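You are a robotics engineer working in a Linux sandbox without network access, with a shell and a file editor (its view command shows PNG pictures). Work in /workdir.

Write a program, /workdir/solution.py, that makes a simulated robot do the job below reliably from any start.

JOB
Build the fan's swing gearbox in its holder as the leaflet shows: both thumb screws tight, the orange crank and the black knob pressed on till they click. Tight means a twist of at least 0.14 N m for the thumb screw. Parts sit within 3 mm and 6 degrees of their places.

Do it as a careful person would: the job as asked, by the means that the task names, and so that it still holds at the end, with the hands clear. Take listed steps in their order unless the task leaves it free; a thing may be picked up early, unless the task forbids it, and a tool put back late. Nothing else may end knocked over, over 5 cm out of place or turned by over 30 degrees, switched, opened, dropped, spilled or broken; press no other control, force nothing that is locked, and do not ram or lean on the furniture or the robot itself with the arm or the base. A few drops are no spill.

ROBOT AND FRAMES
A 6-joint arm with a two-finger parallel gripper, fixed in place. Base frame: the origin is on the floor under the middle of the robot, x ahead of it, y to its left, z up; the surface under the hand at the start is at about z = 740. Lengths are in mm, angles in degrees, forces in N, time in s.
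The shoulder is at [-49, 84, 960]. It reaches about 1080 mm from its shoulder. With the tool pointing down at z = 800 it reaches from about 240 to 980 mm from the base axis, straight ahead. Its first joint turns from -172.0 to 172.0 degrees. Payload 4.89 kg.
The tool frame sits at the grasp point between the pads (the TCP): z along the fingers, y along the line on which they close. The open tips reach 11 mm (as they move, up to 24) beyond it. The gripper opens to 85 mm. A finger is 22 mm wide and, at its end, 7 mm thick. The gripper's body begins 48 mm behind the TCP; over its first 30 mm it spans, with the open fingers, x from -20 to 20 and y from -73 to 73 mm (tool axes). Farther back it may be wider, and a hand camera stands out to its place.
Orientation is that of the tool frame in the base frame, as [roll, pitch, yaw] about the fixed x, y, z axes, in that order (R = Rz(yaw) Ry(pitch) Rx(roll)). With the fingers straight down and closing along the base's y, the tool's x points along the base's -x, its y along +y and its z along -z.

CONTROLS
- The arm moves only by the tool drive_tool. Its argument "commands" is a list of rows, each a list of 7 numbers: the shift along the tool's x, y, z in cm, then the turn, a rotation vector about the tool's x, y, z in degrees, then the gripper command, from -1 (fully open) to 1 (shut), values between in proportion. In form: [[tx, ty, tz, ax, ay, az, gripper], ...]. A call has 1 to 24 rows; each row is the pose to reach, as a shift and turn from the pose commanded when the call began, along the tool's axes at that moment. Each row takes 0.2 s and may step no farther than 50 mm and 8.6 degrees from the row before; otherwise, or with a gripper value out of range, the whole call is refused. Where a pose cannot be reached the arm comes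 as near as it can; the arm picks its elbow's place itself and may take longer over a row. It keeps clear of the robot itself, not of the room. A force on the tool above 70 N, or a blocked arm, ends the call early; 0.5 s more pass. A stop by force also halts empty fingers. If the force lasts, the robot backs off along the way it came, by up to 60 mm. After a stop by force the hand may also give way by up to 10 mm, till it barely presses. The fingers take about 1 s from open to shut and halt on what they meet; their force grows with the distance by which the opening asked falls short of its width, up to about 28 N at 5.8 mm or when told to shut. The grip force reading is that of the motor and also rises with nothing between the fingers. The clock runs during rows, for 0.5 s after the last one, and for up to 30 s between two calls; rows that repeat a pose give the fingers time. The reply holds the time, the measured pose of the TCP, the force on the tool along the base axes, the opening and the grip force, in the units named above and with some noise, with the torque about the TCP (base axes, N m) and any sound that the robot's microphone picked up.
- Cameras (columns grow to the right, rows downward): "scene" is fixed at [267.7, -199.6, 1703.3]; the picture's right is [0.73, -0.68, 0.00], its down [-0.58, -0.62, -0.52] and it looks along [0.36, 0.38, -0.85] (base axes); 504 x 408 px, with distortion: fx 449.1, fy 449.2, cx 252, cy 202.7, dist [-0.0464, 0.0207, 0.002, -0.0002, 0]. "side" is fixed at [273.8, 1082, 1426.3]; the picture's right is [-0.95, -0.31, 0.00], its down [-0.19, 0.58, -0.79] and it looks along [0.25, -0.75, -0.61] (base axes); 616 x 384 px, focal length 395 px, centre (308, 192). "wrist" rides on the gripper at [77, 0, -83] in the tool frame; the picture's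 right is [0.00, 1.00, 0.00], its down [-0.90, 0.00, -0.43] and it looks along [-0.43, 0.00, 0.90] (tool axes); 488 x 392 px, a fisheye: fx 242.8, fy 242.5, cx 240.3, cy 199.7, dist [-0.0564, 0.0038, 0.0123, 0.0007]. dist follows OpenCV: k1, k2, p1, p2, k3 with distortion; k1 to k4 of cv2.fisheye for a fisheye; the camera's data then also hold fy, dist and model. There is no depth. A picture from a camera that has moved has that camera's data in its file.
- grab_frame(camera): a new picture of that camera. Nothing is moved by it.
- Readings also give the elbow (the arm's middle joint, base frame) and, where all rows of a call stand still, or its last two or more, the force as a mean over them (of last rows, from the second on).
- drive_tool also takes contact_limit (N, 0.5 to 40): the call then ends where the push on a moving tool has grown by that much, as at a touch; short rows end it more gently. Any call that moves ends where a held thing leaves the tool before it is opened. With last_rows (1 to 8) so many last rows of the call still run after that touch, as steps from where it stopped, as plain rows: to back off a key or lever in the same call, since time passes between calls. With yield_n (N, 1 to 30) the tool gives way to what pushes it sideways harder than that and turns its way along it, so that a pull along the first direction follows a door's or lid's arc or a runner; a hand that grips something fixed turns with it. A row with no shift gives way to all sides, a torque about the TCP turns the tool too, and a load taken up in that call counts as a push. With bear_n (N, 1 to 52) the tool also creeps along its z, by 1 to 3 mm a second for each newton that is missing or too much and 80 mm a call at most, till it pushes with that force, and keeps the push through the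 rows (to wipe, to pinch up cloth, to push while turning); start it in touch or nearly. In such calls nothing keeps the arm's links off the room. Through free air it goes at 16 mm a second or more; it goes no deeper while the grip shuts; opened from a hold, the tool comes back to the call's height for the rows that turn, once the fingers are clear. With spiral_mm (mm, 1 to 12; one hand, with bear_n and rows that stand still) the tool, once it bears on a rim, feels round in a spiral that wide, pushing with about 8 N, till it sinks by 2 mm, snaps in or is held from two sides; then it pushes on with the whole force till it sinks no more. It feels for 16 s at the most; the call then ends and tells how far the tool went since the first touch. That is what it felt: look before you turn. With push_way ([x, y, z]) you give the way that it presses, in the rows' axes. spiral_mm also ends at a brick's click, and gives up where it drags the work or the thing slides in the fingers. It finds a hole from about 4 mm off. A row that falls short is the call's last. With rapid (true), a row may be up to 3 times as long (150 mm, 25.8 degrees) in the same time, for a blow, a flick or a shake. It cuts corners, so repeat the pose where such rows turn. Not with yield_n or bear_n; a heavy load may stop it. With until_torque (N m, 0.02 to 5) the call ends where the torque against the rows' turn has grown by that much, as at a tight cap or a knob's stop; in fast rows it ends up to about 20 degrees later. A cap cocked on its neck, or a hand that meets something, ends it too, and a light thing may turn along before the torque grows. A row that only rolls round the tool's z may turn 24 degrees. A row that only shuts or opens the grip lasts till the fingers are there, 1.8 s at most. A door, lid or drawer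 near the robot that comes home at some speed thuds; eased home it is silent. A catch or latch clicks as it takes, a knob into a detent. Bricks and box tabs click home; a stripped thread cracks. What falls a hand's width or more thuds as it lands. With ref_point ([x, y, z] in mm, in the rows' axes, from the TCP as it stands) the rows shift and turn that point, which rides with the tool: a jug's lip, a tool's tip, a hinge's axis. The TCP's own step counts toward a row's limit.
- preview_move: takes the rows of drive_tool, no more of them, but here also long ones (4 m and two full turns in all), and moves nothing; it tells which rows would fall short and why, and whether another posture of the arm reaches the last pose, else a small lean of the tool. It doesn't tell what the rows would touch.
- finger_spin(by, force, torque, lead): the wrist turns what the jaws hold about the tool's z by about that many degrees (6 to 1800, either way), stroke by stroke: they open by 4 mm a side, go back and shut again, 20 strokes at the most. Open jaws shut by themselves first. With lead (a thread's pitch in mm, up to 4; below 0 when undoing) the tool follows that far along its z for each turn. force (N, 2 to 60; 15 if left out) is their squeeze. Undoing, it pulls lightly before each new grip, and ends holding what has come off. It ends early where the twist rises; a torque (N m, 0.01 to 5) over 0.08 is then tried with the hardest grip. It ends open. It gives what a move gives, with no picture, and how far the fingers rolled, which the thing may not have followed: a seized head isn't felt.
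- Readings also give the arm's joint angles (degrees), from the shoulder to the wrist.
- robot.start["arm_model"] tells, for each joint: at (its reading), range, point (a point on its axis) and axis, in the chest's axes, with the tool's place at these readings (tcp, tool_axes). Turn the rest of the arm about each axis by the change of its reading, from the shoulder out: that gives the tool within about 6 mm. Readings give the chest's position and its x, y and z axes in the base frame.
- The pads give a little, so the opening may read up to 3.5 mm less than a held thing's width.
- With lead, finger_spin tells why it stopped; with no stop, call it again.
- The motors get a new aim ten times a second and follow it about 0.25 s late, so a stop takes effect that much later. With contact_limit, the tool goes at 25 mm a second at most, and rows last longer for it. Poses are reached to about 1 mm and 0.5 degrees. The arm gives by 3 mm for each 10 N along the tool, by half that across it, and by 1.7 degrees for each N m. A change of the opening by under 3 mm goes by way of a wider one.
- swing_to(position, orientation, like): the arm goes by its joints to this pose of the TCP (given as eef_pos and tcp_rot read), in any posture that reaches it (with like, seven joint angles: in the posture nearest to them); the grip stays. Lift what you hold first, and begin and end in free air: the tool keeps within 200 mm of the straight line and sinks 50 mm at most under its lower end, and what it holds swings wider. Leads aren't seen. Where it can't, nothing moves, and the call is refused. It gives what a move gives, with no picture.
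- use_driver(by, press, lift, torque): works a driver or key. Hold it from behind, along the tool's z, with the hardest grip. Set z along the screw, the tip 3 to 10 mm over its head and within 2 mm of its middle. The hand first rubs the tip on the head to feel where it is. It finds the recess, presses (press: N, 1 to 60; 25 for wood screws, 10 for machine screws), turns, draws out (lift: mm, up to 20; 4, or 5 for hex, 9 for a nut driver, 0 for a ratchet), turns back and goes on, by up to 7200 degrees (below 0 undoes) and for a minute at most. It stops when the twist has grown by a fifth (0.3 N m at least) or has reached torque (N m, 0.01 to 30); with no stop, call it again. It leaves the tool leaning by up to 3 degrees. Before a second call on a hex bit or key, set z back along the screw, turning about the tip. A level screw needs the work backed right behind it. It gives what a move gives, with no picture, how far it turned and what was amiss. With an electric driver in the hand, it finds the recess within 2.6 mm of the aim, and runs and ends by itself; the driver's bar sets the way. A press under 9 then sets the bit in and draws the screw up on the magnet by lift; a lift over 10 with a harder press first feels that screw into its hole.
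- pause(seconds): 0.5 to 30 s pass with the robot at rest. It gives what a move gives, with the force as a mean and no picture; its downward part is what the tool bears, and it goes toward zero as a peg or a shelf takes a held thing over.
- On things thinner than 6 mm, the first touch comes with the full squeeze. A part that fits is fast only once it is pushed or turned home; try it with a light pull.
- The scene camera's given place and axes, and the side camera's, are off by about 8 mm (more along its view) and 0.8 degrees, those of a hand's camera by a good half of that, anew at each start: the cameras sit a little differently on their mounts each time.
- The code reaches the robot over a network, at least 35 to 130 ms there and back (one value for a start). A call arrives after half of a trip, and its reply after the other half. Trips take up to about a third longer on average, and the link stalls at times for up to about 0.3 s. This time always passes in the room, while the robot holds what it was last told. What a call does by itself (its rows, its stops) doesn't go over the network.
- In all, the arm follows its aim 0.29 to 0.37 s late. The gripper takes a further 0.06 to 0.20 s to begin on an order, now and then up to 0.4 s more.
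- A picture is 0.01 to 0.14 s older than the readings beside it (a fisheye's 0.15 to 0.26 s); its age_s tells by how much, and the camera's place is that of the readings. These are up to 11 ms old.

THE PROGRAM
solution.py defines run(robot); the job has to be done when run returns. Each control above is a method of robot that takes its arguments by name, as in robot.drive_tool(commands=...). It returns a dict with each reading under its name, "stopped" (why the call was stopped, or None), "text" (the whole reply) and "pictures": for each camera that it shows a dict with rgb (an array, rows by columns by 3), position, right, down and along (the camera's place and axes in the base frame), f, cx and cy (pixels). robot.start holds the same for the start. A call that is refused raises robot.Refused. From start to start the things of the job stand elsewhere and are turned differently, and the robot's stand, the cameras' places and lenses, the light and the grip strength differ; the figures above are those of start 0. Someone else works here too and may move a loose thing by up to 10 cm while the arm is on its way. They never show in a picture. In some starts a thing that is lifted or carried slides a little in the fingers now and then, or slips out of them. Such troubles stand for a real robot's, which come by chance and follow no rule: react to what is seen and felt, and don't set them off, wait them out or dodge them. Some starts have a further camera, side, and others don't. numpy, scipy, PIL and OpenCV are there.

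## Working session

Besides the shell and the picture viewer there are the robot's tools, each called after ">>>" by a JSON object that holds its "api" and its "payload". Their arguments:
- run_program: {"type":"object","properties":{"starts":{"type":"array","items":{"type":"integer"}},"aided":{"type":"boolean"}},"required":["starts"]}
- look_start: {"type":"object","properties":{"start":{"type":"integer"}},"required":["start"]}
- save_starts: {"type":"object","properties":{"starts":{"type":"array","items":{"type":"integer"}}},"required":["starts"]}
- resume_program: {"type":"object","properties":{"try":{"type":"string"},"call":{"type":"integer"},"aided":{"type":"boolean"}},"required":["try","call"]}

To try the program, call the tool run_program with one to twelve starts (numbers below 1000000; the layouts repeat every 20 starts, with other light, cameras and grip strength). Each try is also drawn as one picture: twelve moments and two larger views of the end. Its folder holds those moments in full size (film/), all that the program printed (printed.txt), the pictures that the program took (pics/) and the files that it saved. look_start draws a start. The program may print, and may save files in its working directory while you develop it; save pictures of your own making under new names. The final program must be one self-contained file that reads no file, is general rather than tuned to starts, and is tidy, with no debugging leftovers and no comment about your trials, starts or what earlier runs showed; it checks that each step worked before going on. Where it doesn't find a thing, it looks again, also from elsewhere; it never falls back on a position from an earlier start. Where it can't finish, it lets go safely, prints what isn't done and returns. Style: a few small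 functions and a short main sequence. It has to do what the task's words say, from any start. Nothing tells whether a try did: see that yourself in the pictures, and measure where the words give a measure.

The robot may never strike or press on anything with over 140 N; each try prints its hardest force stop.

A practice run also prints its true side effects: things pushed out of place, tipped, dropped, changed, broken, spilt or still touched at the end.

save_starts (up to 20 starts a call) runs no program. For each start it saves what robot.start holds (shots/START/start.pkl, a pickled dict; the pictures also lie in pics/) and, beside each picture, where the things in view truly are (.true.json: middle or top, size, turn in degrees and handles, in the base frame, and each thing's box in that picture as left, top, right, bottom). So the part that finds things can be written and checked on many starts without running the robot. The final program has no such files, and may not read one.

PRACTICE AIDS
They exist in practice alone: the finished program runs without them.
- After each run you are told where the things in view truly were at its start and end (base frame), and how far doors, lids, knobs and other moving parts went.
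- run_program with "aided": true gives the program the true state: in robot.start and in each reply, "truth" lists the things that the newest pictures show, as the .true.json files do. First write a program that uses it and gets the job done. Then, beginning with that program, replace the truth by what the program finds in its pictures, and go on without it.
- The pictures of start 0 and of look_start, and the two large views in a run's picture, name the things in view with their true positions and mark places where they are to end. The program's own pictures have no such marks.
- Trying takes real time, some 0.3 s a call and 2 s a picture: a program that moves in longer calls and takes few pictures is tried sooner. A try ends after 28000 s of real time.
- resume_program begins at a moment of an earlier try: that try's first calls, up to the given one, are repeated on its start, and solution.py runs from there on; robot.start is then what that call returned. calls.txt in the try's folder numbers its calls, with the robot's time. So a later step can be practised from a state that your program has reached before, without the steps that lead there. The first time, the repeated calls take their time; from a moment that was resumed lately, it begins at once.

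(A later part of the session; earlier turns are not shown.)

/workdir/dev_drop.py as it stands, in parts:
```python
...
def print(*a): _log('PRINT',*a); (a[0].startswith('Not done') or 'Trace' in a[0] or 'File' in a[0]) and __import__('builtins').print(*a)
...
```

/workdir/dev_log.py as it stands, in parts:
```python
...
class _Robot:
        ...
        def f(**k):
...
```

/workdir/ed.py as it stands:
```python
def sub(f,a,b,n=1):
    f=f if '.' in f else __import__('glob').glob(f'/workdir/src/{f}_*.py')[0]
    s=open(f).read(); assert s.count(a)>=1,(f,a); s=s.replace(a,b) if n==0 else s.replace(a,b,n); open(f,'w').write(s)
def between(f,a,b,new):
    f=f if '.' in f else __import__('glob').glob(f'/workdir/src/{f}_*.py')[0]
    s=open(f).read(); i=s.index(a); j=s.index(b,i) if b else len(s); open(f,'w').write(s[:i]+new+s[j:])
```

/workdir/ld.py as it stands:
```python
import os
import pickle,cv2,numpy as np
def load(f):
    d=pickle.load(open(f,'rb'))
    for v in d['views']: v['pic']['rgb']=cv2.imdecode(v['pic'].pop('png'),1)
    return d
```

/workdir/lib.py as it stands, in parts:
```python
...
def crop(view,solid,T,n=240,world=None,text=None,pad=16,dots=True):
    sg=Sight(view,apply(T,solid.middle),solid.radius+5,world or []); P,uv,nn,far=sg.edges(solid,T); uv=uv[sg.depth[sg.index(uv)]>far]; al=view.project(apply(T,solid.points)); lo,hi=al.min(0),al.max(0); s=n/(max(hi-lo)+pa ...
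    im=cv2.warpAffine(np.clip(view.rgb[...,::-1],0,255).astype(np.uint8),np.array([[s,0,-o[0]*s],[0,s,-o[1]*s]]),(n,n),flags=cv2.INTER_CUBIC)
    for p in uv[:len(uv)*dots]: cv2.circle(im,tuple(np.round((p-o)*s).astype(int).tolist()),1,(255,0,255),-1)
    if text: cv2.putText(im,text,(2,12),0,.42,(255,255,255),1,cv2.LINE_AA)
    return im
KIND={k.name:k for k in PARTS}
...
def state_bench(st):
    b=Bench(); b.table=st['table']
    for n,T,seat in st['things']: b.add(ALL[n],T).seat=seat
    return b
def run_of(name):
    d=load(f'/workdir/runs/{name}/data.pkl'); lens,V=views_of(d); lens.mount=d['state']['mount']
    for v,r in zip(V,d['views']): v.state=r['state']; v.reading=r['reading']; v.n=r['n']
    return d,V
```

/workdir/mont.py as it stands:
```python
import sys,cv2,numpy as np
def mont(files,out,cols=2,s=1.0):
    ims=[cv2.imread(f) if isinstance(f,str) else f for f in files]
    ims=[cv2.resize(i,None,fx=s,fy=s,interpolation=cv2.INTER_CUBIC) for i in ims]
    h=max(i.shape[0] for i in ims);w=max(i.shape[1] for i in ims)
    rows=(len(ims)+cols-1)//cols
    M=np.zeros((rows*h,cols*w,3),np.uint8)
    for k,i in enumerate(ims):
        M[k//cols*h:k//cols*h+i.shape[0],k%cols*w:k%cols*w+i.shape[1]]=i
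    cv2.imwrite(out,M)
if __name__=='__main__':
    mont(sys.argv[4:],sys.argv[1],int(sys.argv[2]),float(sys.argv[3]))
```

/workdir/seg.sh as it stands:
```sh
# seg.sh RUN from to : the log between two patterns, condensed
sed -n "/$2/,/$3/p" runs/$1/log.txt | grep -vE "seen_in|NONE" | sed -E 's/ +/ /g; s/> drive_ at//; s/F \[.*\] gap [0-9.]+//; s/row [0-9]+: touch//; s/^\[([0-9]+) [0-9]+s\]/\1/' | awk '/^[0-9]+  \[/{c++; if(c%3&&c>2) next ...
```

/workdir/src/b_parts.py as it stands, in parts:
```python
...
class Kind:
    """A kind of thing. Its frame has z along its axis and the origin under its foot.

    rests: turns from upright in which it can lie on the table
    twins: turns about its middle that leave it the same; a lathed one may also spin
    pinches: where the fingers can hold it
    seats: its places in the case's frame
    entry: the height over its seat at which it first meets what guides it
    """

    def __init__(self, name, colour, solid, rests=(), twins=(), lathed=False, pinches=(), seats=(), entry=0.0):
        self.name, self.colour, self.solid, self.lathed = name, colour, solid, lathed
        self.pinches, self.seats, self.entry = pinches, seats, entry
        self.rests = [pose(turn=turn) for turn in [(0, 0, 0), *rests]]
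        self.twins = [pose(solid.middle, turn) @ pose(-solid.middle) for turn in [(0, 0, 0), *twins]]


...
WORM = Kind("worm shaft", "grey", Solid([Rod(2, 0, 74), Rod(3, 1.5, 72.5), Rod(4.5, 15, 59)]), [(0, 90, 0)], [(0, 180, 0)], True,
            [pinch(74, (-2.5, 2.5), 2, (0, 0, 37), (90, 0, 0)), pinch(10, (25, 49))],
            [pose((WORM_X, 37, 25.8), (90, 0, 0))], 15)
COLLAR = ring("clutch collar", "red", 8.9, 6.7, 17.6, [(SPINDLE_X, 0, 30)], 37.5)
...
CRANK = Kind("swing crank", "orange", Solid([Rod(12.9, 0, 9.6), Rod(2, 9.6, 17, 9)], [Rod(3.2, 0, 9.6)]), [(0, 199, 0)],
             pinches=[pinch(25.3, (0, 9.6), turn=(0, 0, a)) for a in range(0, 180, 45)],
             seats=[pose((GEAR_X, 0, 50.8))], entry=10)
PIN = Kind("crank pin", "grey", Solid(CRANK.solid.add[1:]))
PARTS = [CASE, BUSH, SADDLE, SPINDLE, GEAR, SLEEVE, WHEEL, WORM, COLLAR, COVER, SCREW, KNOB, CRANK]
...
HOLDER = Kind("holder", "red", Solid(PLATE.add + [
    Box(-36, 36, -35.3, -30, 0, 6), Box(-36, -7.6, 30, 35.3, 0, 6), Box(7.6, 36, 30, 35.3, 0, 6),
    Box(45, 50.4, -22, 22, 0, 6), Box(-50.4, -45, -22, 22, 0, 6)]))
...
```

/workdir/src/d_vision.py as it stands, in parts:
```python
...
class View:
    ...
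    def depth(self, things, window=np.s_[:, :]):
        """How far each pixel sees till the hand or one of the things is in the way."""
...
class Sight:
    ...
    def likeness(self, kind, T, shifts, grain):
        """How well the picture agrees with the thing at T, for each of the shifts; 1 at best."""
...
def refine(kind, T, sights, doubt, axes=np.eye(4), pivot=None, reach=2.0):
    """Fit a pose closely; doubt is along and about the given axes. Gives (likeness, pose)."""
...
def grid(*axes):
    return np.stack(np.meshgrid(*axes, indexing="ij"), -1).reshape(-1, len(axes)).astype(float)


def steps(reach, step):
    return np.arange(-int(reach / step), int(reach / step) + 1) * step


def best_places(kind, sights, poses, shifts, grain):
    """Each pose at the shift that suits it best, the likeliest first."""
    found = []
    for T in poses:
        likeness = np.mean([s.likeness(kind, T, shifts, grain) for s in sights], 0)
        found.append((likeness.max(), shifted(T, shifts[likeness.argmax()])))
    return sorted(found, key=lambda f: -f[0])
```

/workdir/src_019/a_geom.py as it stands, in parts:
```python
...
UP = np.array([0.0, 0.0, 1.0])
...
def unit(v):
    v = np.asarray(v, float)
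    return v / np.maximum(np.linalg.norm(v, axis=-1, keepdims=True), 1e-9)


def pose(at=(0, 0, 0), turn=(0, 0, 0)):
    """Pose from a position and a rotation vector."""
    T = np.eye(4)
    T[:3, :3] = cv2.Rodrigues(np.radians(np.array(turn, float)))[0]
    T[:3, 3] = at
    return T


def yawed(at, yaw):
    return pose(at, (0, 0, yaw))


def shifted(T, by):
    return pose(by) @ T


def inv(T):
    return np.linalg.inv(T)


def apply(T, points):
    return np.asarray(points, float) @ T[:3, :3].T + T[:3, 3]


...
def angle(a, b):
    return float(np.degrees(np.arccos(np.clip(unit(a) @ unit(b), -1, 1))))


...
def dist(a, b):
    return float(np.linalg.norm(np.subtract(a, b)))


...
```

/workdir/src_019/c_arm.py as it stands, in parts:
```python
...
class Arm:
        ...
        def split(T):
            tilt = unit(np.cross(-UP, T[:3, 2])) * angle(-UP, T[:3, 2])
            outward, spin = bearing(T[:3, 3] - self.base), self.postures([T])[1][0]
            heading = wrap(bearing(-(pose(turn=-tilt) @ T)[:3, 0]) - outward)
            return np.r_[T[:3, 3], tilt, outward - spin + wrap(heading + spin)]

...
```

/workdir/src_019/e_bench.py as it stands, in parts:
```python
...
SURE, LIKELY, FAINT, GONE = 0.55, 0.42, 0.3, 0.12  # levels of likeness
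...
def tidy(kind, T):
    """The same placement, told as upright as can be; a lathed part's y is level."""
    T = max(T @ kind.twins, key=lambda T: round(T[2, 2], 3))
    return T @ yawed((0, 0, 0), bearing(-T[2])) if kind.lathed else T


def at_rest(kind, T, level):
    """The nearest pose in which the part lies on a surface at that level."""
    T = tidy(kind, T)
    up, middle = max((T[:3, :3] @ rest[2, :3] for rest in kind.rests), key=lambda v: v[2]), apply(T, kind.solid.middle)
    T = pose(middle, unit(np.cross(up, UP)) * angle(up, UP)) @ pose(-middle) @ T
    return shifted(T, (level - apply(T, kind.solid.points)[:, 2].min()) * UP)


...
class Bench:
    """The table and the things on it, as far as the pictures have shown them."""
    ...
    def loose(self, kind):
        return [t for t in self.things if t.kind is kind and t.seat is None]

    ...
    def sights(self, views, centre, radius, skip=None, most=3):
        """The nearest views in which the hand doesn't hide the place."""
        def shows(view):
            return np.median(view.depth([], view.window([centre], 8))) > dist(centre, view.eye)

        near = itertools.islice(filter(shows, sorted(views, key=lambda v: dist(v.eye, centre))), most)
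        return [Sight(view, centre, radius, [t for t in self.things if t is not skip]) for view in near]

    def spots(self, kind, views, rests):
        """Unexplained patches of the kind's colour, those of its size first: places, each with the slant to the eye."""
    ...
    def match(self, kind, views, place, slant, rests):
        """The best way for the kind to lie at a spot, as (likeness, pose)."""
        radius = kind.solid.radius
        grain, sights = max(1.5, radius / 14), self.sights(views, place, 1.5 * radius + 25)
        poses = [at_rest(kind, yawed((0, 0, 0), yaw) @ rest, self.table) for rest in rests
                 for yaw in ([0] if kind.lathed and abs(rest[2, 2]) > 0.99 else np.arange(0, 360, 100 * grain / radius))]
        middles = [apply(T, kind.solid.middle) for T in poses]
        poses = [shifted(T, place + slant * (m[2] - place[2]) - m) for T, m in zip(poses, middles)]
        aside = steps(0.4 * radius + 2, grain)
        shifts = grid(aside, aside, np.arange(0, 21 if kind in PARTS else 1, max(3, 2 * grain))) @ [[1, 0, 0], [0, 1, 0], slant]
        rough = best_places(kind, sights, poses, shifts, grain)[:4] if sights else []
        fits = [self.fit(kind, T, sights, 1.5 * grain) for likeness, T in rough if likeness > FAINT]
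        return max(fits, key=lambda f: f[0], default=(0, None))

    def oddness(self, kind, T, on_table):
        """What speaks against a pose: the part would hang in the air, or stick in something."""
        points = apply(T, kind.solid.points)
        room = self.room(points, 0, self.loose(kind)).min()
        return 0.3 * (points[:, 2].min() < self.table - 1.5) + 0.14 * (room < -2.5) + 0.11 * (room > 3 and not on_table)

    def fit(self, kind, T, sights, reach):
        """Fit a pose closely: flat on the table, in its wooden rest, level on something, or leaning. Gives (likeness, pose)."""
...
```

```bash
cd /workdir; sh seg.sh 022_start57 "== swing crank" "DROPPED" | grep -v PRINT; echo; sh seg.sh 022_start55 "DROPPED gear case" "set_down" | grep -v PRINT; echo; sh seg.sh 022_start56 "DROPPED clutch sp" "sit in" | grep -v PRINT | head -30
```

```text
719 == swing crank
723 follow v225 0.71 err [0.1 0.2 0.5] tilt 0/0 yaw -62/-58 
725 follow v226 0.74 err [0.1 0.3 0.7] tilt 0/0 yaw -60/-58 
729 take v227 w 25.3 gap 25.6 gf 32.7 lean 0 tip [-5.7 -5.7 1.1] err [0.1 0.3 0.7] tilt 0/0 yaw -60/-58 cpu 6
729 choose_end v227 drop 0.0 final False head 75 lean 0 
729 == swing crank
729 choose_end v227 drop 0.0 final False head 75 lean 0 
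730  [ 16.84 -140.51 25.42] err [-22. 2.1 35.1] tilt 0/0 yaw -60/-48  row 12: the held thing left the tool
731 TROUBLE set_down it slipped out of the fingers gap 0.3
731 == swing crank
735 follow v229 0.18 err [-22. 2.1 35.1] tilt 0/0 yaw -60/-48 
735 discover v229 swing crank err [ 0.3 1.2 -3.1] tilt 161/0 yaw 64/-48 
739 follow v231 0.57 err [ 0.2 0. -3.1] tilt 161/0 yaw -72/-48 
739 discover v231 swing crank err [-2.4 0.1 -3.1] tilt 161/0 yaw 176/-48 
741 follow v232 0.65 err [-0.4 -0. -3.1] tilt 161/0 yaw -71/-48 
743 follow v233 0.61 err [ 1.4 -0.4 -3.1] tilt 161/0 yaw -39/-48 
745 follow v234 0.56 err [ 1.4 -0.3 -3.1] tilt 161/0 yaw -41/-48 
749 take v235 w 25.3 gap 26.0 gf 32.3 lean 8 tip [-0.4 -0. 9.1] err [ 1.4 -0.3 -3.1] tilt 161/0 yaw -41/-48 
749 choose_end v235 drop 0.0 final False head 60 lean 4 
749 == swing crank
749 choose_end v235 drop 0.0 final False head 60 lean 4 
751  [ 15.71 -142.49 5.04] err [ 1.4 -1.2 -2.8] tilt 161/6 yaw -30/-39  
753 set_down v235 
757 follow v237 0.69 err [ 0.3 0.7 -3.1] tilt 161/0 yaw -67/-37 
759 follow v238 0.70 err [ 0.4 -1.6 -3.1] tilt 161/0 yaw -45/-37 
761 follow v239 0.61 err [-0.5 -0.5 -3.1] tilt 161/0 yaw -62/-37 
763 follow v240 0.66 err [ 0.5 -2. -3.1] tilt 161/0 yaw -43/-37 
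763 TROUBLE take it is not where it was seen gap 26.0
763 == swing crank
767 follow v242 0.39 err [ 0.3 -0.5 -6.6] tilt 176/0 yaw -71/-37 
767 discover v242 swing crank err [-1.9 0.1 -3.1] tilt 161/0 yaw 171/-37 
769 follow v243 0.52 err [-1. -0.2 -3.1] tilt 161/0 yaw -54/-37 
771 follow v244 0.59 err [ 1.9 -1.2 -3.1] tilt 161/0 yaw 5/-37 
773 follow v245 0.58 err [ 1.8 -0.1 -3.1] tilt 161/0 yaw -8/-37 
773 TROUBLE take it is not where it was seen gap 26.0
773 == swing crank
777 follow v247 0.72 err [-0.2 0.5 -3.1] tilt 161/0 yaw -62/-37 
779 follow v248 0.66 err [-1.5 0. -3.1] tilt 161/0 yaw -58/-37 
781 > drive_  
784 TROUBLE take the fingers didn't close on it gap 5.2
784 == swing crank
788 follow v250 0.67 err [-0.9 0.5 -3.1] tilt 161/0 yaw -67/-45 
788 discover v250 swing crank err [ 0.3 0.2 -0.3] tilt 0/0 yaw -87/-45 
791 follow v251 0.76 err [ 0.3 0.3 -0.3] tilt 0/0 yaw -47/-45 
794 follow v252 0.76 err [ 0.2 0.2 -0.3] tilt 0/0 yaw -46/-45 
798 take v253 w 25.3 gap 24.7 gf 32.9 lean 0 tip [ 0.2 -0. 1.5] err [ 0.2 0.2 -0.3] tilt 0/0 yaw -46/-46 
798 choose_end v253 drop 0.0 final True head 1 lean 0 
801 DROPPED swing crank [93. -4. 90.] from 91
802 == swing crank
806 follow v255 0.07 err [ 5.9 6.8 91. ] tilt 0/0 yaw -89/-88 
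806 discover v255 swing crank err [ 0.8 1.6 -3.1] tilt 161/0 yaw 84/-88 
810 follow v257 0.41 err [ 0.6 0.6 -6.5] tilt 172/0 yaw -95/-88 
810 discover v257 swing crank err [ 0.3 -0.2 -0.3] tilt 0/0 yaw -154/-88 
812 follow v258 0.78 err [ 0.4 -0.2 -0.3] tilt 0/0 yaw -86/-88 
814 follow v259 0.77 err [ 0.4 -0.3 -0.3] tilt 0/0 yaw -88/-88 
818 take v260 w 25.3 gap 24.7 gf 32.6 lean 0 tip [-0. -0. 0.5] err [ 0.4 -0.3 -0.3] tilt 0/0 yaw -88/-88 
818 choose_end v260 drop 0.0 final True head 1 lean 0 
822 measure_grip v262 None mid [-0.11 0.01 15.34] err [-0.2 0.1 -0.1] tilt 0/0 yaw -89/-89 
822 choose_end v262 drop 0.0 final True head 0 lean 0 
825  [16.75 -0.05 50.5 ] err [ 0. -1. 0.2] tilt 0/0 yaw -90/-90  snap 
825 lower v262 True drop 0.0 
829 is_seated v263 True err [0.1 0.4 0.5] tilt 0/0 yaw -90/-90 
830 cpu 272.885544027

65 DROPPED gear case [-78. 3. 45.] from 35
66 TROUBLE put it slipped out of the fingers gap 55.9
66 == gear case
70 follow v28 0.39 err [ 0.2 -0.9 12.4] tilt 0/3 yaw -91/-92 
70 discover v28 gear case err [-0.2 -0.7 -2.6] tilt 180/3 yaw 89/-92 cpu 11
72 follow v29 0.59 err [-0.4 0.4 -0.4] tilt 177/3 yaw 88/-92 
76 take v30 w 56 gap 55.9 gf 25.3 lean 3 tip [20. -0. 29.] err [-0.4 0.4 -0.4] tilt 177/3 yaw 88/-91 
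76 choose_end v30 drop 0.0 final False head 180 lean 0 
76 == gear case
76 choose_end v30 drop 0.0 final False head 180 lean 0 
79  [379.54 -62.55 28.12] err [-0.4 0.5 0.3] tilt 180/1 yaw 90/-90  
81 set_down v30 

219 DROPPED clutch spindle [141. 88. 60.] from 40
220 TROUBLE put it slipped out of the fingers gap 6.0
220 == clutch spindle
224 follow v75 0.02 err [-51. 36. 56.4] tilt 0/67 
224 discover v75 clutch spindle err [-0.5 0.8 -7.2] tilt 96/67 
228 follow v77 0.47 err [ 0.1 0.1 -7.2] tilt 96/67 
231 follow v78 0.43 err [ 0.2 0.1 -7.2] tilt 96/67 
235 take v79 w 6 gap 6.2 gf 41.6 lean 53 tip [-4.9 1.2 18. ] err [-0.8 -1.9 -7.2] tilt 96/68 
235 choose_end v79 drop 0.0 final True head -180 lean 45 
240 measure_grip v81 None mid [-12.43 0.07 18.56] err [-5.3 4.9 1.1] tilt 0/30 
240 choose_end v81 drop 0.0 final True head -180 lean 45 
243  [-9.79 -0.11 13.98] err [-5.5 5. 1. ] tilt 0/30  
244  [-10.61 0.25 13.16] err [-5.7 4.9 1.2] tilt 0/30  
245  [-11.04 0.53 12.96] err [-5.8 5.4 1. ] tilt 0/30  
250  [-12.36 0.64 10.34] err [-5.5 5.4 1.3] tilt 1/30  
255  [-13.08 -0.66 9.6 ] err [-5. 4.9 1.6] tilt 1/30  
260  [-11.98 -0.6 10.88] err [-5.4 5.2 1.9] tilt 0/31  
265  [-10.53 1.77 12.03] err [-4.8 5. 1. ] tilt 0/30  
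270  [-12.54 -1.9 8.52] err [-5.6 5.8 1.5] tilt 0/31  
270 lower v81 True drop 0.0 
278 is_seated v84 False err [-10.6 13.4 17. ] tilt 0/96 
278 TROUBLE install it doesn't sit in its place gap 6.2
```

```bash
cd /workdir && cp -r src src_022 && cat > /tmp/e.py <<'EOF'
from ed import *
sub('b','''    rests: turns from upright in which it can lie on the table
''','''    rests: turns from upright in which it can lie on the table; its leanings are those against something as well
''')
sub('b','''        self.twins = [''','''        slants = [(0, t, 0) for t in range(10, 100 if twins else 190, 14)] if lathed else [
            (t * x, t * y, 0) for t in np.arange(1, 3) * 240 / solid.radius for x, y in ((1, 0), (0, 1), (-1, 0), (0, -1))]
        self.leanings = self.rests + [pose(turn=turn) for turn in slants]
        self.twins = [''')
sub('e','''def at_rest(kind, T, level):
    """The nearest pose in which the part lies on a surface at that level."""
    T = tidy(kind, T)
    up, middle = max((T[:3, :3] @ rest[2, :3] for rest in kind.rests), key=lambda v: v[2]), apply(T, kind.solid.middle)
    T = pose(middle, unit(np.cross(up, UP)) * angle(up, UP)) @ pose(-middle) @ T
    return shifted(T, (level - apply(T, kind.solid.points)[:, 2].min()) * UP)
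''','''def lowered(kind, T, level):
    return shifted(T, (level - apply(T, kind.solid.points)[:, 2].min()) * UP)


def at_rest(kind, T, level):
    """The nearest pose in which the part lies on a surface at that level."""
    T = tidy(kind, T)
    up, middle = max((T[:3, :3] @ rest[2, :3] for rest in kind.rests), key=lambda v: v[2]), apply(T, kind.solid.middle)
    return lowered(kind, pose(middle, unit(np.cross(up, UP)) * angle(up, UP)) @ pose(-middle) @ T, level)
''')
between('e','''        poses = [at_rest(kind, yawed((0, 0, 0), yaw) @ rest''','''        return max(fits, key=lambda f: f[0], default''','''        aside, rough = steps(0.4 * radius + 2, grain), []
        shifts = grid(aside, aside, np.arange(0, 21 if kind in PARTS else 1, max(3, 2 * grain))) @ [[1, 0, 0], [0, 1, 0], slant]
        for rest in rests if sights else []:
            T = lowered(kind, rest @ pose(-kind.solid.middle), self.table)
            spot = (place + slant * (apply(T, kind.solid.middle) - place)[2]) * [1, 1, 0]
            yaws = [0] if kind.lathed and abs(rest[2, 2]) > 0.99 else np.arange(0, 360, 100 * grain / radius)
            rough.append(best_places(kind, sights, [yawed(spot, yaw) @ T for yaw in yaws], shifts, grain))
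        starts = sum((found[:3] for found in rough[:1]), []) + sorted((found[0] for found in rough[1:]), key=lambda f: -f[0])[:5]
        fits = [self.fit(kind, T, sights, 1.5 * grain) for likeness, T in starts if likeness > FAINT]
''')
EOF
PYTHONPATH=. python /tmp/e.py
cat > t25.py <<'EOF'
# t25.py mode runs... : discover on the close view pairs after a drop
from lib import *
import sys
def cases(name):
    d,V=run_of(name); log=open(f'runs/{name}/log.txt').read().split('\n'); out=[]; hot=None; n=0
    for l in log:
        if 'slipped' in l and 'TROUBLE' in l: hot=1; n=0
        if 'is_seated' in l: hot=None
        if hot and ' follow v' in l:
            i=int(l.split(' follow v')[1].split()[0])
            if V[i].tag[-1]=='locate' and n<4: out.append(i); n+=1
    return V,out
def go(name):
    V,I=cases(name); o=[]
    for i in I:
        v=V[i]; k=KIND[v.tag[0]]; b=state_bench(v.state); c=(V[i].eye+V[i-1].eye)/2
        if os.environ.get('K') and not any(k.name.endswith(e) for e in os.environ['K'].split(',')): continue
        tr=[u for u in v.truth if u['name']==k.name and dist(u['centre'][:2],c[:2])<float(os.environ.get('R',30))]
        if not tr or not b.loose(k): continue
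        b.things.remove(min(b.loose(k),key=lambda t:dist(t.middle[:2],c[:2]))); t0=time.process_time(); best=(0,None)
        rests=getattr(k,sys.argv[1])
        for place,slant in b.spots(k,V[i-1:i+1],rests):
            if best[0]<SURE: best=max(best,b.match(k,V[i-1:i+1],place,slant,rests),key=lambda f:f[0])
        u=tr[0]
        if best[1] is None: o.append((True,f'{name} v{i} {k.name} NONE tilt {u["tilt"]}')); continue
        e=apply(best[1],k.solid.middle)-u['centre']; tl=angle(tidy(k,best[1])[:3,2],UP); dt=abs(tl-u['tilt'])
        if len(k.twins)>1 and k.lathed: dt=min(dt,abs(180-u['tilt']-tl))
        bad=dist(e,0)>2 or (dt>5 and k is not WORM) or best[0]<LIKELY
        o.append((bad,f'{name} v{i} {k.name} {best[0]:.2f} {e.round(1)} tilt {tl:.0f}/{u["tilt"]} t{time.process_time()-t0:.0f}'))
    return o
import multiprocessing as mp
R=sum(mp.Pool(2).map(go,[f[5:] for a in sys.argv[2:] for f in sorted(glob.glob(f'runs/{a}*'))],1),[])
open('/tmp/t25.txt','w').write('\n'.join(r[1] for r in R))
print(len(R),'bad',sum(r[0] for r in R)); print('\n'.join(r[1] for r in R if r[0]))
EOF
export OMP_NUM_THREADS=1 OPENBLAS_NUM_THREADS=1; time python t25.py rests 021 022
```

```text
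143 bad 18
021_start50 v107 clutch spindle 0.43 [-0.8 -2.  -0.3] tilt 96/95 t1
021_start50 v126 large gear 0.54 [-11.5   7.5   3. ] tilt 0/30 t2
021_start50 v131 large gear 0.50 [-12.    8.3   3. ] tilt 0/30 t2
021_start50 v173 worm shaft 0.46 [ 0.9 -1.  -4. ] tilt 90/15 t7
021_start51 v95 clutch spindle 0.57 [0.9 0.6 3.9] tilt 96/109 t1
021_start51 v153 worm shaft 0.34 [ 0.6 -1.1  0.6] tilt 90/15 t7
021_start51 v207 thumb screw 0.69 [-47.1 -68.7 -51.1] tilt 66/0 t3
022_start54 v102 large gear 0.39 [7.3 3.  2.8] tilt 0/29 t3
022_start55 v96 large gear 0.42 [-1.2  0.1 -2.2] tilt 113/100 t3
022_start55 v100 large gear 0.65 [-1.5 -0.4  1.8] tilt 113/112 t3
022_start56 v77 clutch spindle 0.48 [ 0.2  0.2 -7.2] tilt 96/67 t2
022_start57 v229 swing crank 0.76 [-0.1  1.3 -3.1] tilt 161/0 t3
022_start57 v255 swing crank 0.78 [ 1.9  1.1 -3.1] tilt 161/0 t3
022_start58 v113 worm shaft 0.38 [-0.2 -1.1 -4.5] tilt 90/15 t4
022_start59 v184 thumb screw 0.64 [ 59.1 -43.6  -3.4] tilt 66/90 t3
022_start59 v221 swing crank 0.39 [ 5.1 -2.  -1.5] tilt 161/90 t7
022_start59 v255 swing crank 0.38 [ 4.6 -2.8 -0. ] tilt 0/90 t6
022_start59 v337 swing crank 0.36 [ 5.7 -2.5  0.5] tilt 161/90 t7
real	4m57.575s
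user	7m40.717s
sys	0m8.340s
```

```bash
cd /workdir && export OMP_NUM_THREADS=1 OPENBLAS_NUM_THREADS=1; time python t25.py leanings 021 022
```

```text
Still running in the background as job /tmp/bash_jobs.1000/00edd8a4ef5b (pid 5782).
```

```bash
cd /workdir && cat /tmp/bash_jobs.1000/00edd8a4ef5b/stdout; grep -E "case|cover" /tmp/t25.txt | awk '{print $4,$NF}' | tr '\n' ' ' | cut -c1-200; export OMP_NUM_THREADS=1 OPENBLAS_NUM_THREADS=1; cat > show2.py <<'EOF'
from lib import *
import sys
# show2.py 'run:kind:v1,v2' ... : crops about the true place
ims=[]; n=int(os.environ.get('N',170))
for a in sys.argv[1:]:
    name,kn,vs=a.split(':'); d,V=run_of(name); k=next(k for k in PARTS if k.name.endswith(kn))
    for i in map(int,vs.split(',')):
        v=V[i]; c=[u for w in V[i:i+3]+V[i-3:i] for u in w.truth if u['name']==k.name]+[u for u in d['truth'] if u['name']==k.name]
        ims.append(crop(v,k.solid,pose(c[0]['centre'])@pose(-k.solid.middle),n,text=f'{name[-2:]} v{i}',pad=int(os.environ.get('PAD',40)),dots=0))
mont(ims,'v/a.png',int(os.environ.get('C',6)))
EOF
python show2.py 022_start57:crank:228,229,254,255,236,237 022_start59:crank:220,221 021_start51:shaft:152,153 022_start58:shaft:112,113
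```

```text
143 bad 17
021_start50 v126 large gear 0.54 [-11.5   7.5   3. ] tilt 0/30 t14
021_start50 v131 large gear 0.50 [-12.    8.3   3. ] tilt 0/30 t14
021_start50 v173 worm shaft 0.49 [ 1.  -0.1 -2.6] tilt 88/15 t43
021_start51 v95 clutch spindle 0.56 [0.8 0.8 3.9] tilt 96/109 t12
021_start51 v153 worm shaft 0.37 [  1.5  -1.5 -15.3] tilt 90/15 t42
021_start51 v207 thumb screw 0.69 [-47.1 -68.7 -51.1] tilt 66/0 t18
022_start54 v102 large gear 0.39 [7.3 3.  2.8] tilt 0/29 t14
022_start55 v96 large gear 0.42 [-1.2  0.1 -2.2] tilt 113/100 t15
022_start55 v100 large gear 0.65 [-1.5 -0.4  1.8] tilt 113/112 t15
022_start56 v77 clutch spindle 0.48 [ 0.2  0.2 -7.2] tilt 96/67 t20
022_start57 v229 swing crank 0.76 [-0.1  1.3 -3.1] tilt 161/0 t14
022_start57 v255 swing crank 0.78 [ 1.9  1.1 -3.1] tilt 161/0 t14
022_start58 v113 worm shaft 0.39 [-4.3 -0.5  7. ] tilt 90/15 t33
022_start59 v184 thumb screw 0.64 [ 59.1 -43.6  -3.4] tilt 66/90 t19
022_start59 v221 swing crank 0.40 [ 6.2 -4.1 -1. ] tilt 23/90 t36
022_start59 v255 swing crank 0.41 [ 5.6 -3.7  0.3] tilt 22/90 t28
022_start59 v337 swing crank 0.40 [ 5.4 -3.7  2.6] tilt 25/90 t34
case t40 case t41 case t43 case t42 case t45 cover t22 cover t23 cover t21 case t46 case t41 cover t26 case t44 case t46 case t43 cover t23 cover t25 
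```

View /workdir/v/a.png

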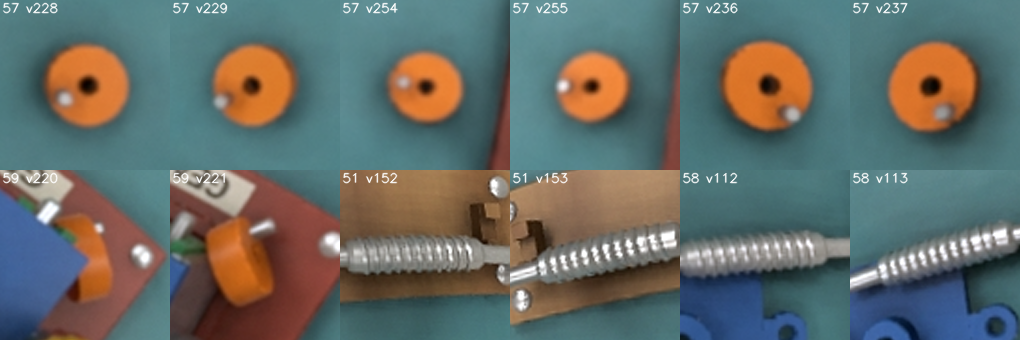

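```bash
cd /workdir && export OMP_NUM_THREADS=1 OPENBLAS_NUM_THREADS=1; cat > t26.py <<'EOF'
from lib import *
import sys
ims=[]
for a in sys.argv[1:]:
    name,i=a.split(':'); i=int(i); d,V=run_of(name); v=V[i]; k=KIND[v.tag[0]]; b=state_bench(v.state); c=(V[i].eye+V[i-1].eye)/2
    b.things.remove(min(b.loose(k),key=lambda t:dist(t.middle[:2],c[:2]))); u=[u for w in (v,V[i-1]) for u in w.truth if u['name']==k.name]+[u for u in d['truth'] if u['name']==k.name]; u=u[0]; print(a,u['centre'],u['tilt'],apply(inv(v.state['holder']),u['centre']))
    f=Bench.fit; R=[]
    def g(s,kind,T,sights,reach):
        r=f(s,kind,T,sights,reach); l,S=refine(kind,T,sights,[4,4,2,4,4,15],reach=reach*2); R.append((l,S))
        print(f'  start tilt {angle(T[:3,2],UP):.0f} e {(apply(T,k.solid.middle)-u["centre"]).round()} -> {r[0]:.2f} tilt {angle(r[1][:3,2],UP):.0f}; free {l:.2f} odd {s.oddness(kind,S,False):.2f} tilt {angle(S[:3,2],UP):.0f} e {(apply(S,k.solid.middle)-u["centre"]).round(1)}'); return r
    Bench.fit=g; sp=b.spots(k,V[i-1:i+1],k.leanings); print([ (p-u['centre']).round() for p,_ in sp]); sp=[s for s in sp if dist(s[0],u['centre'])<40][:1]
    for p,s in sp: b.match(k,V[i-1:i+1],p,s,k.leanings)
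    Bench.fit=f
    for w in V[i-1:i+1]: ims.append(crop(w,k.solid,max(R,key=lambda r:r[0])[1] if R else pose(u['centre']),200,pad=40))
mont(ims,'v/a.png',6)
EOF
grep -A3 "DROPPED clutch collar" runs/022_start55/log.txt | tail -1; grep -A8 "DROPPED clutch collar" runs/022_start55/log.txt | grep follow;  python t26.py 022_start56:77 021_start51:95 022_start55:$(grep -A8 "DROPPED clutch collar" runs/022_start55/log.txt | grep follow | head -1 | sed -E 's/.* v([0-9]+) .*/\1/')
```

```text
[449 902s]  == clutch collar
[453 907s]   follow v150 0.20 err [ 9.8 48.5 81.1] tilt 0/34 
022_start56:77 [478.0, 584.0, 754.0] 67 [124.9   91.13   3.5 ]
[array([-2.,  2., -4.]), array([-169.,  108.,   -4.])]
  start tilt 0 e [-12.   8.  17.] -> 0.31 tilt 0; free 0.32 odd 0.41 tilt 3 e [-12.2   7.7  15.3]
  start tilt 66 e [-1.  1.  2.] -> 0.47 tilt 96; free 0.44 odd 0.00 tilt 68 e [-0.9 -0.9  0.2]
  start tilt 52 e [-3.  1.  7.] -> 0.28 tilt 96; free 0.41 odd 0.41 tilt 54 e [-2.3  0.8  3.8]
  start tilt 80 e [-0. -0. -2.] -> 0.47 tilt 96; free 0.55 odd 0.30 tilt 70 e [ 0.3  0.  -0.9]
  start tilt 38 e [-6.  5. 12.] -> 0.26 tilt 0; free 0.48 odd 0.41 tilt 34 e [-6.9  5.   5.8]
  start tilt 96 e [ 1. -1. -7.] -> 0.48 tilt 96; free 0.42 odd 0.30 tilt 94 e [  1.   -0.3 -12.9]
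021_start51:95 [840.0, 27.0, 752.0] 109 [172.88 129.98   1.77]
[array([-5.,  1., -2.]), array([75., 40., -2.])]
  start tilt 0 e [-16.  -3.  19.] -> 0.20 tilt 4; free 0.25 odd 0.00 tilt 4 e [-18.4  -3.2  20.7]
  start tilt 108 e [-0.  0.  1.] -> 0.56 tilt 96; free 0.57 odd 0.00 tilt 109 e [-1.2 -0.3  1.4]
  start tilt 96 e [-0. -1.  4.] -> 0.55 tilt 96; free 0.57 odd 0.00 tilt 109 e [-1.2 -0.3  1.5]
  start tilt 94 e [-0. -1.  4.] -> 0.55 tilt 96; free 0.57 odd 0.00 tilt 109 e [-1.2 -0.3  1.5]
  start tilt 80 e [-2.  3. 13.] -> 0.44 tilt 96; free 0.33 odd 0.14 tilt 72 e [-2.8  2.4 11.2]
  start tilt 122 e [0. 0. 7.] -> 0.56 tilt 96; free 0.39 odd 0.11 tilt 119 e [0.3 1.5 6.2]
022_start55:150 [701.0, 361.0, 758.0] 34 [-10.92  41.07   7.87]
[]
```

View /workdir/v/a.png

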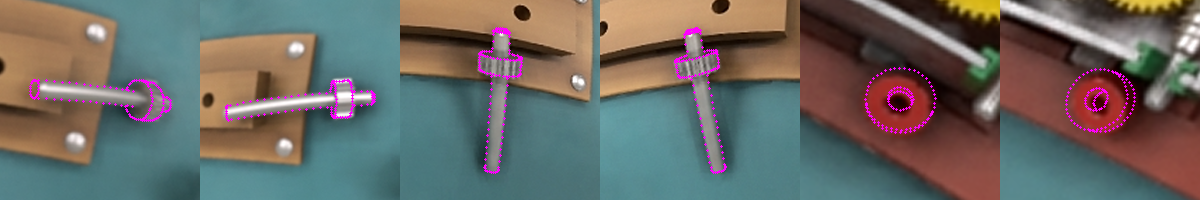

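```bash
cd /workdir && export OMP_NUM_THREADS=1 OPENBLAS_NUM_THREADS=1; cat > t27.py <<'EOF'
from lib import *
import sys
def px(v,b,t):
    own=v.depth([t]); oth=v.depth([u for u in b.things if u is not t]); m=ndimage.binary_erosion(own<oth-.5,iterations=2 if t.kind is HOLDER else 1)
    hsv=cv2.cvtColor(cv2.GaussianBlur(v.rgb,(0,0),.6),cv2.COLOR_RGB2HSV)[m]; return hsv
def go(name):
    d,V=run_of(name); o=name[-3:]
    v=[v for v in V if v.tag[:2]==('clutch collar','locate')][-1]; b=state_bench([w for w in V if w.tag[:2]==('clutch collar','take')][-1].state); t=b.loose(COLLAR)[0]
    c=px(v,b,t); o+=f' collar {np.percentile(c[:,1],[10,50])} v{np.median(c[:,2]):.0f}' if len(c) else ''
    H=[px(w,bb,bb.things[0]) for w in V if w.tag[-1]=='is_seated' for bb in [state_bench(w.state)]][:8]; h=np.vstack(H); o+=f' holder {np.percentile(h[:,1],[50,90,99])} v{np.median(h[:,2]):.0f}'
    W=[w for w in V if w.tag[:2]==('swing crank','locate')][-2:]; b=state_bench([w for w in V if w.tag[:2]==('swing crank','take')][-2].state); t=b.loose(CRANK)[0]; S=b.sights(W,t.middle,30,t)
    L=[np.mean([s.likeness(PIN,t.pose@yawed((0,0,0),a),np.zeros((1,3)),1) for s in S]) for a in range(0,360,10)]
    return o+f' pin {L[0]:.2f} else {max(L[4:-3]):.2f}'
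import multiprocessing as mp
print('\n'.join(mp.Pool(2).map(go,[f[5:] for a in sys.argv[1:] for f in sorted(glob.glob(f'runs/{a}*'))],1)))
EOF
python t27.py 019 020
```

```text
t26 collar [0.58 0.64] v196 holder [0.53 0.59 0.63] v122 pin 0.72 else 0.06
t31 collar [0.54 0.61] v176 holder [0.49 0.56 0.6 ] v121 pin 0.70 else 0.06
t32 collar [0.6  0.66] v204 holder [0.52 0.59 0.7 ] v114 pin 0.69 else 0.08
t33 collar [0.62 0.7 ] v204 holder [0.52 0.57 0.64] v118 pin 0.64 else 0.05
t34 collar [0.68 0.77] v159 holder [0.52 0.59 0.62] v118 pin 0.73 else 0.07
t35 collar [0.63 0.71] v201 holder [0.53 0.58 0.63] v117 pin 0.69 else 0.08
140 collar [0.63 0.72] v194 holder [0.52 0.58 0.62] v118 pin 0.69 else 0.10
t36 collar [0.64 0.7 ] v191 holder [0.52 0.58 0.62] v122 pin 0.78 else 0.08
t37 collar [0.58 0.64] v204 holder [0.53 0.58 0.62] v126 pin 0.68 else 0.09
t38 collar [0.61 0.67] v194 holder [0.51 0.56 0.59] v119 pin 0.69 else 0.06
t41 collar [0.6  0.66] v198 holder [0.55 0.62 0.66] v116 pin 0.74 else 0.08
t43 collar [0.64 0.69] v209 holder [0.54 0.61 0.65] v120 pin 0.72 else 0.07
t45 collar [0.65 0.71] v189 holder [0.53 0.57 0.61] v117 pin 0.75 else 0.10
t47 collar [0.6  0.69] v184 holder [0.48 0.55 0.59] v117 pin 0.62 else 0.07
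t48 collar [0.64 0.7 ] v205 holder [0.53 0.58 0.62] v121 pin 0.70 else 0.06
t49 collar [0.61 0.67] v204 holder [0.53 0.59 0.7 ] v111 pin 0.66 else 0.06
```

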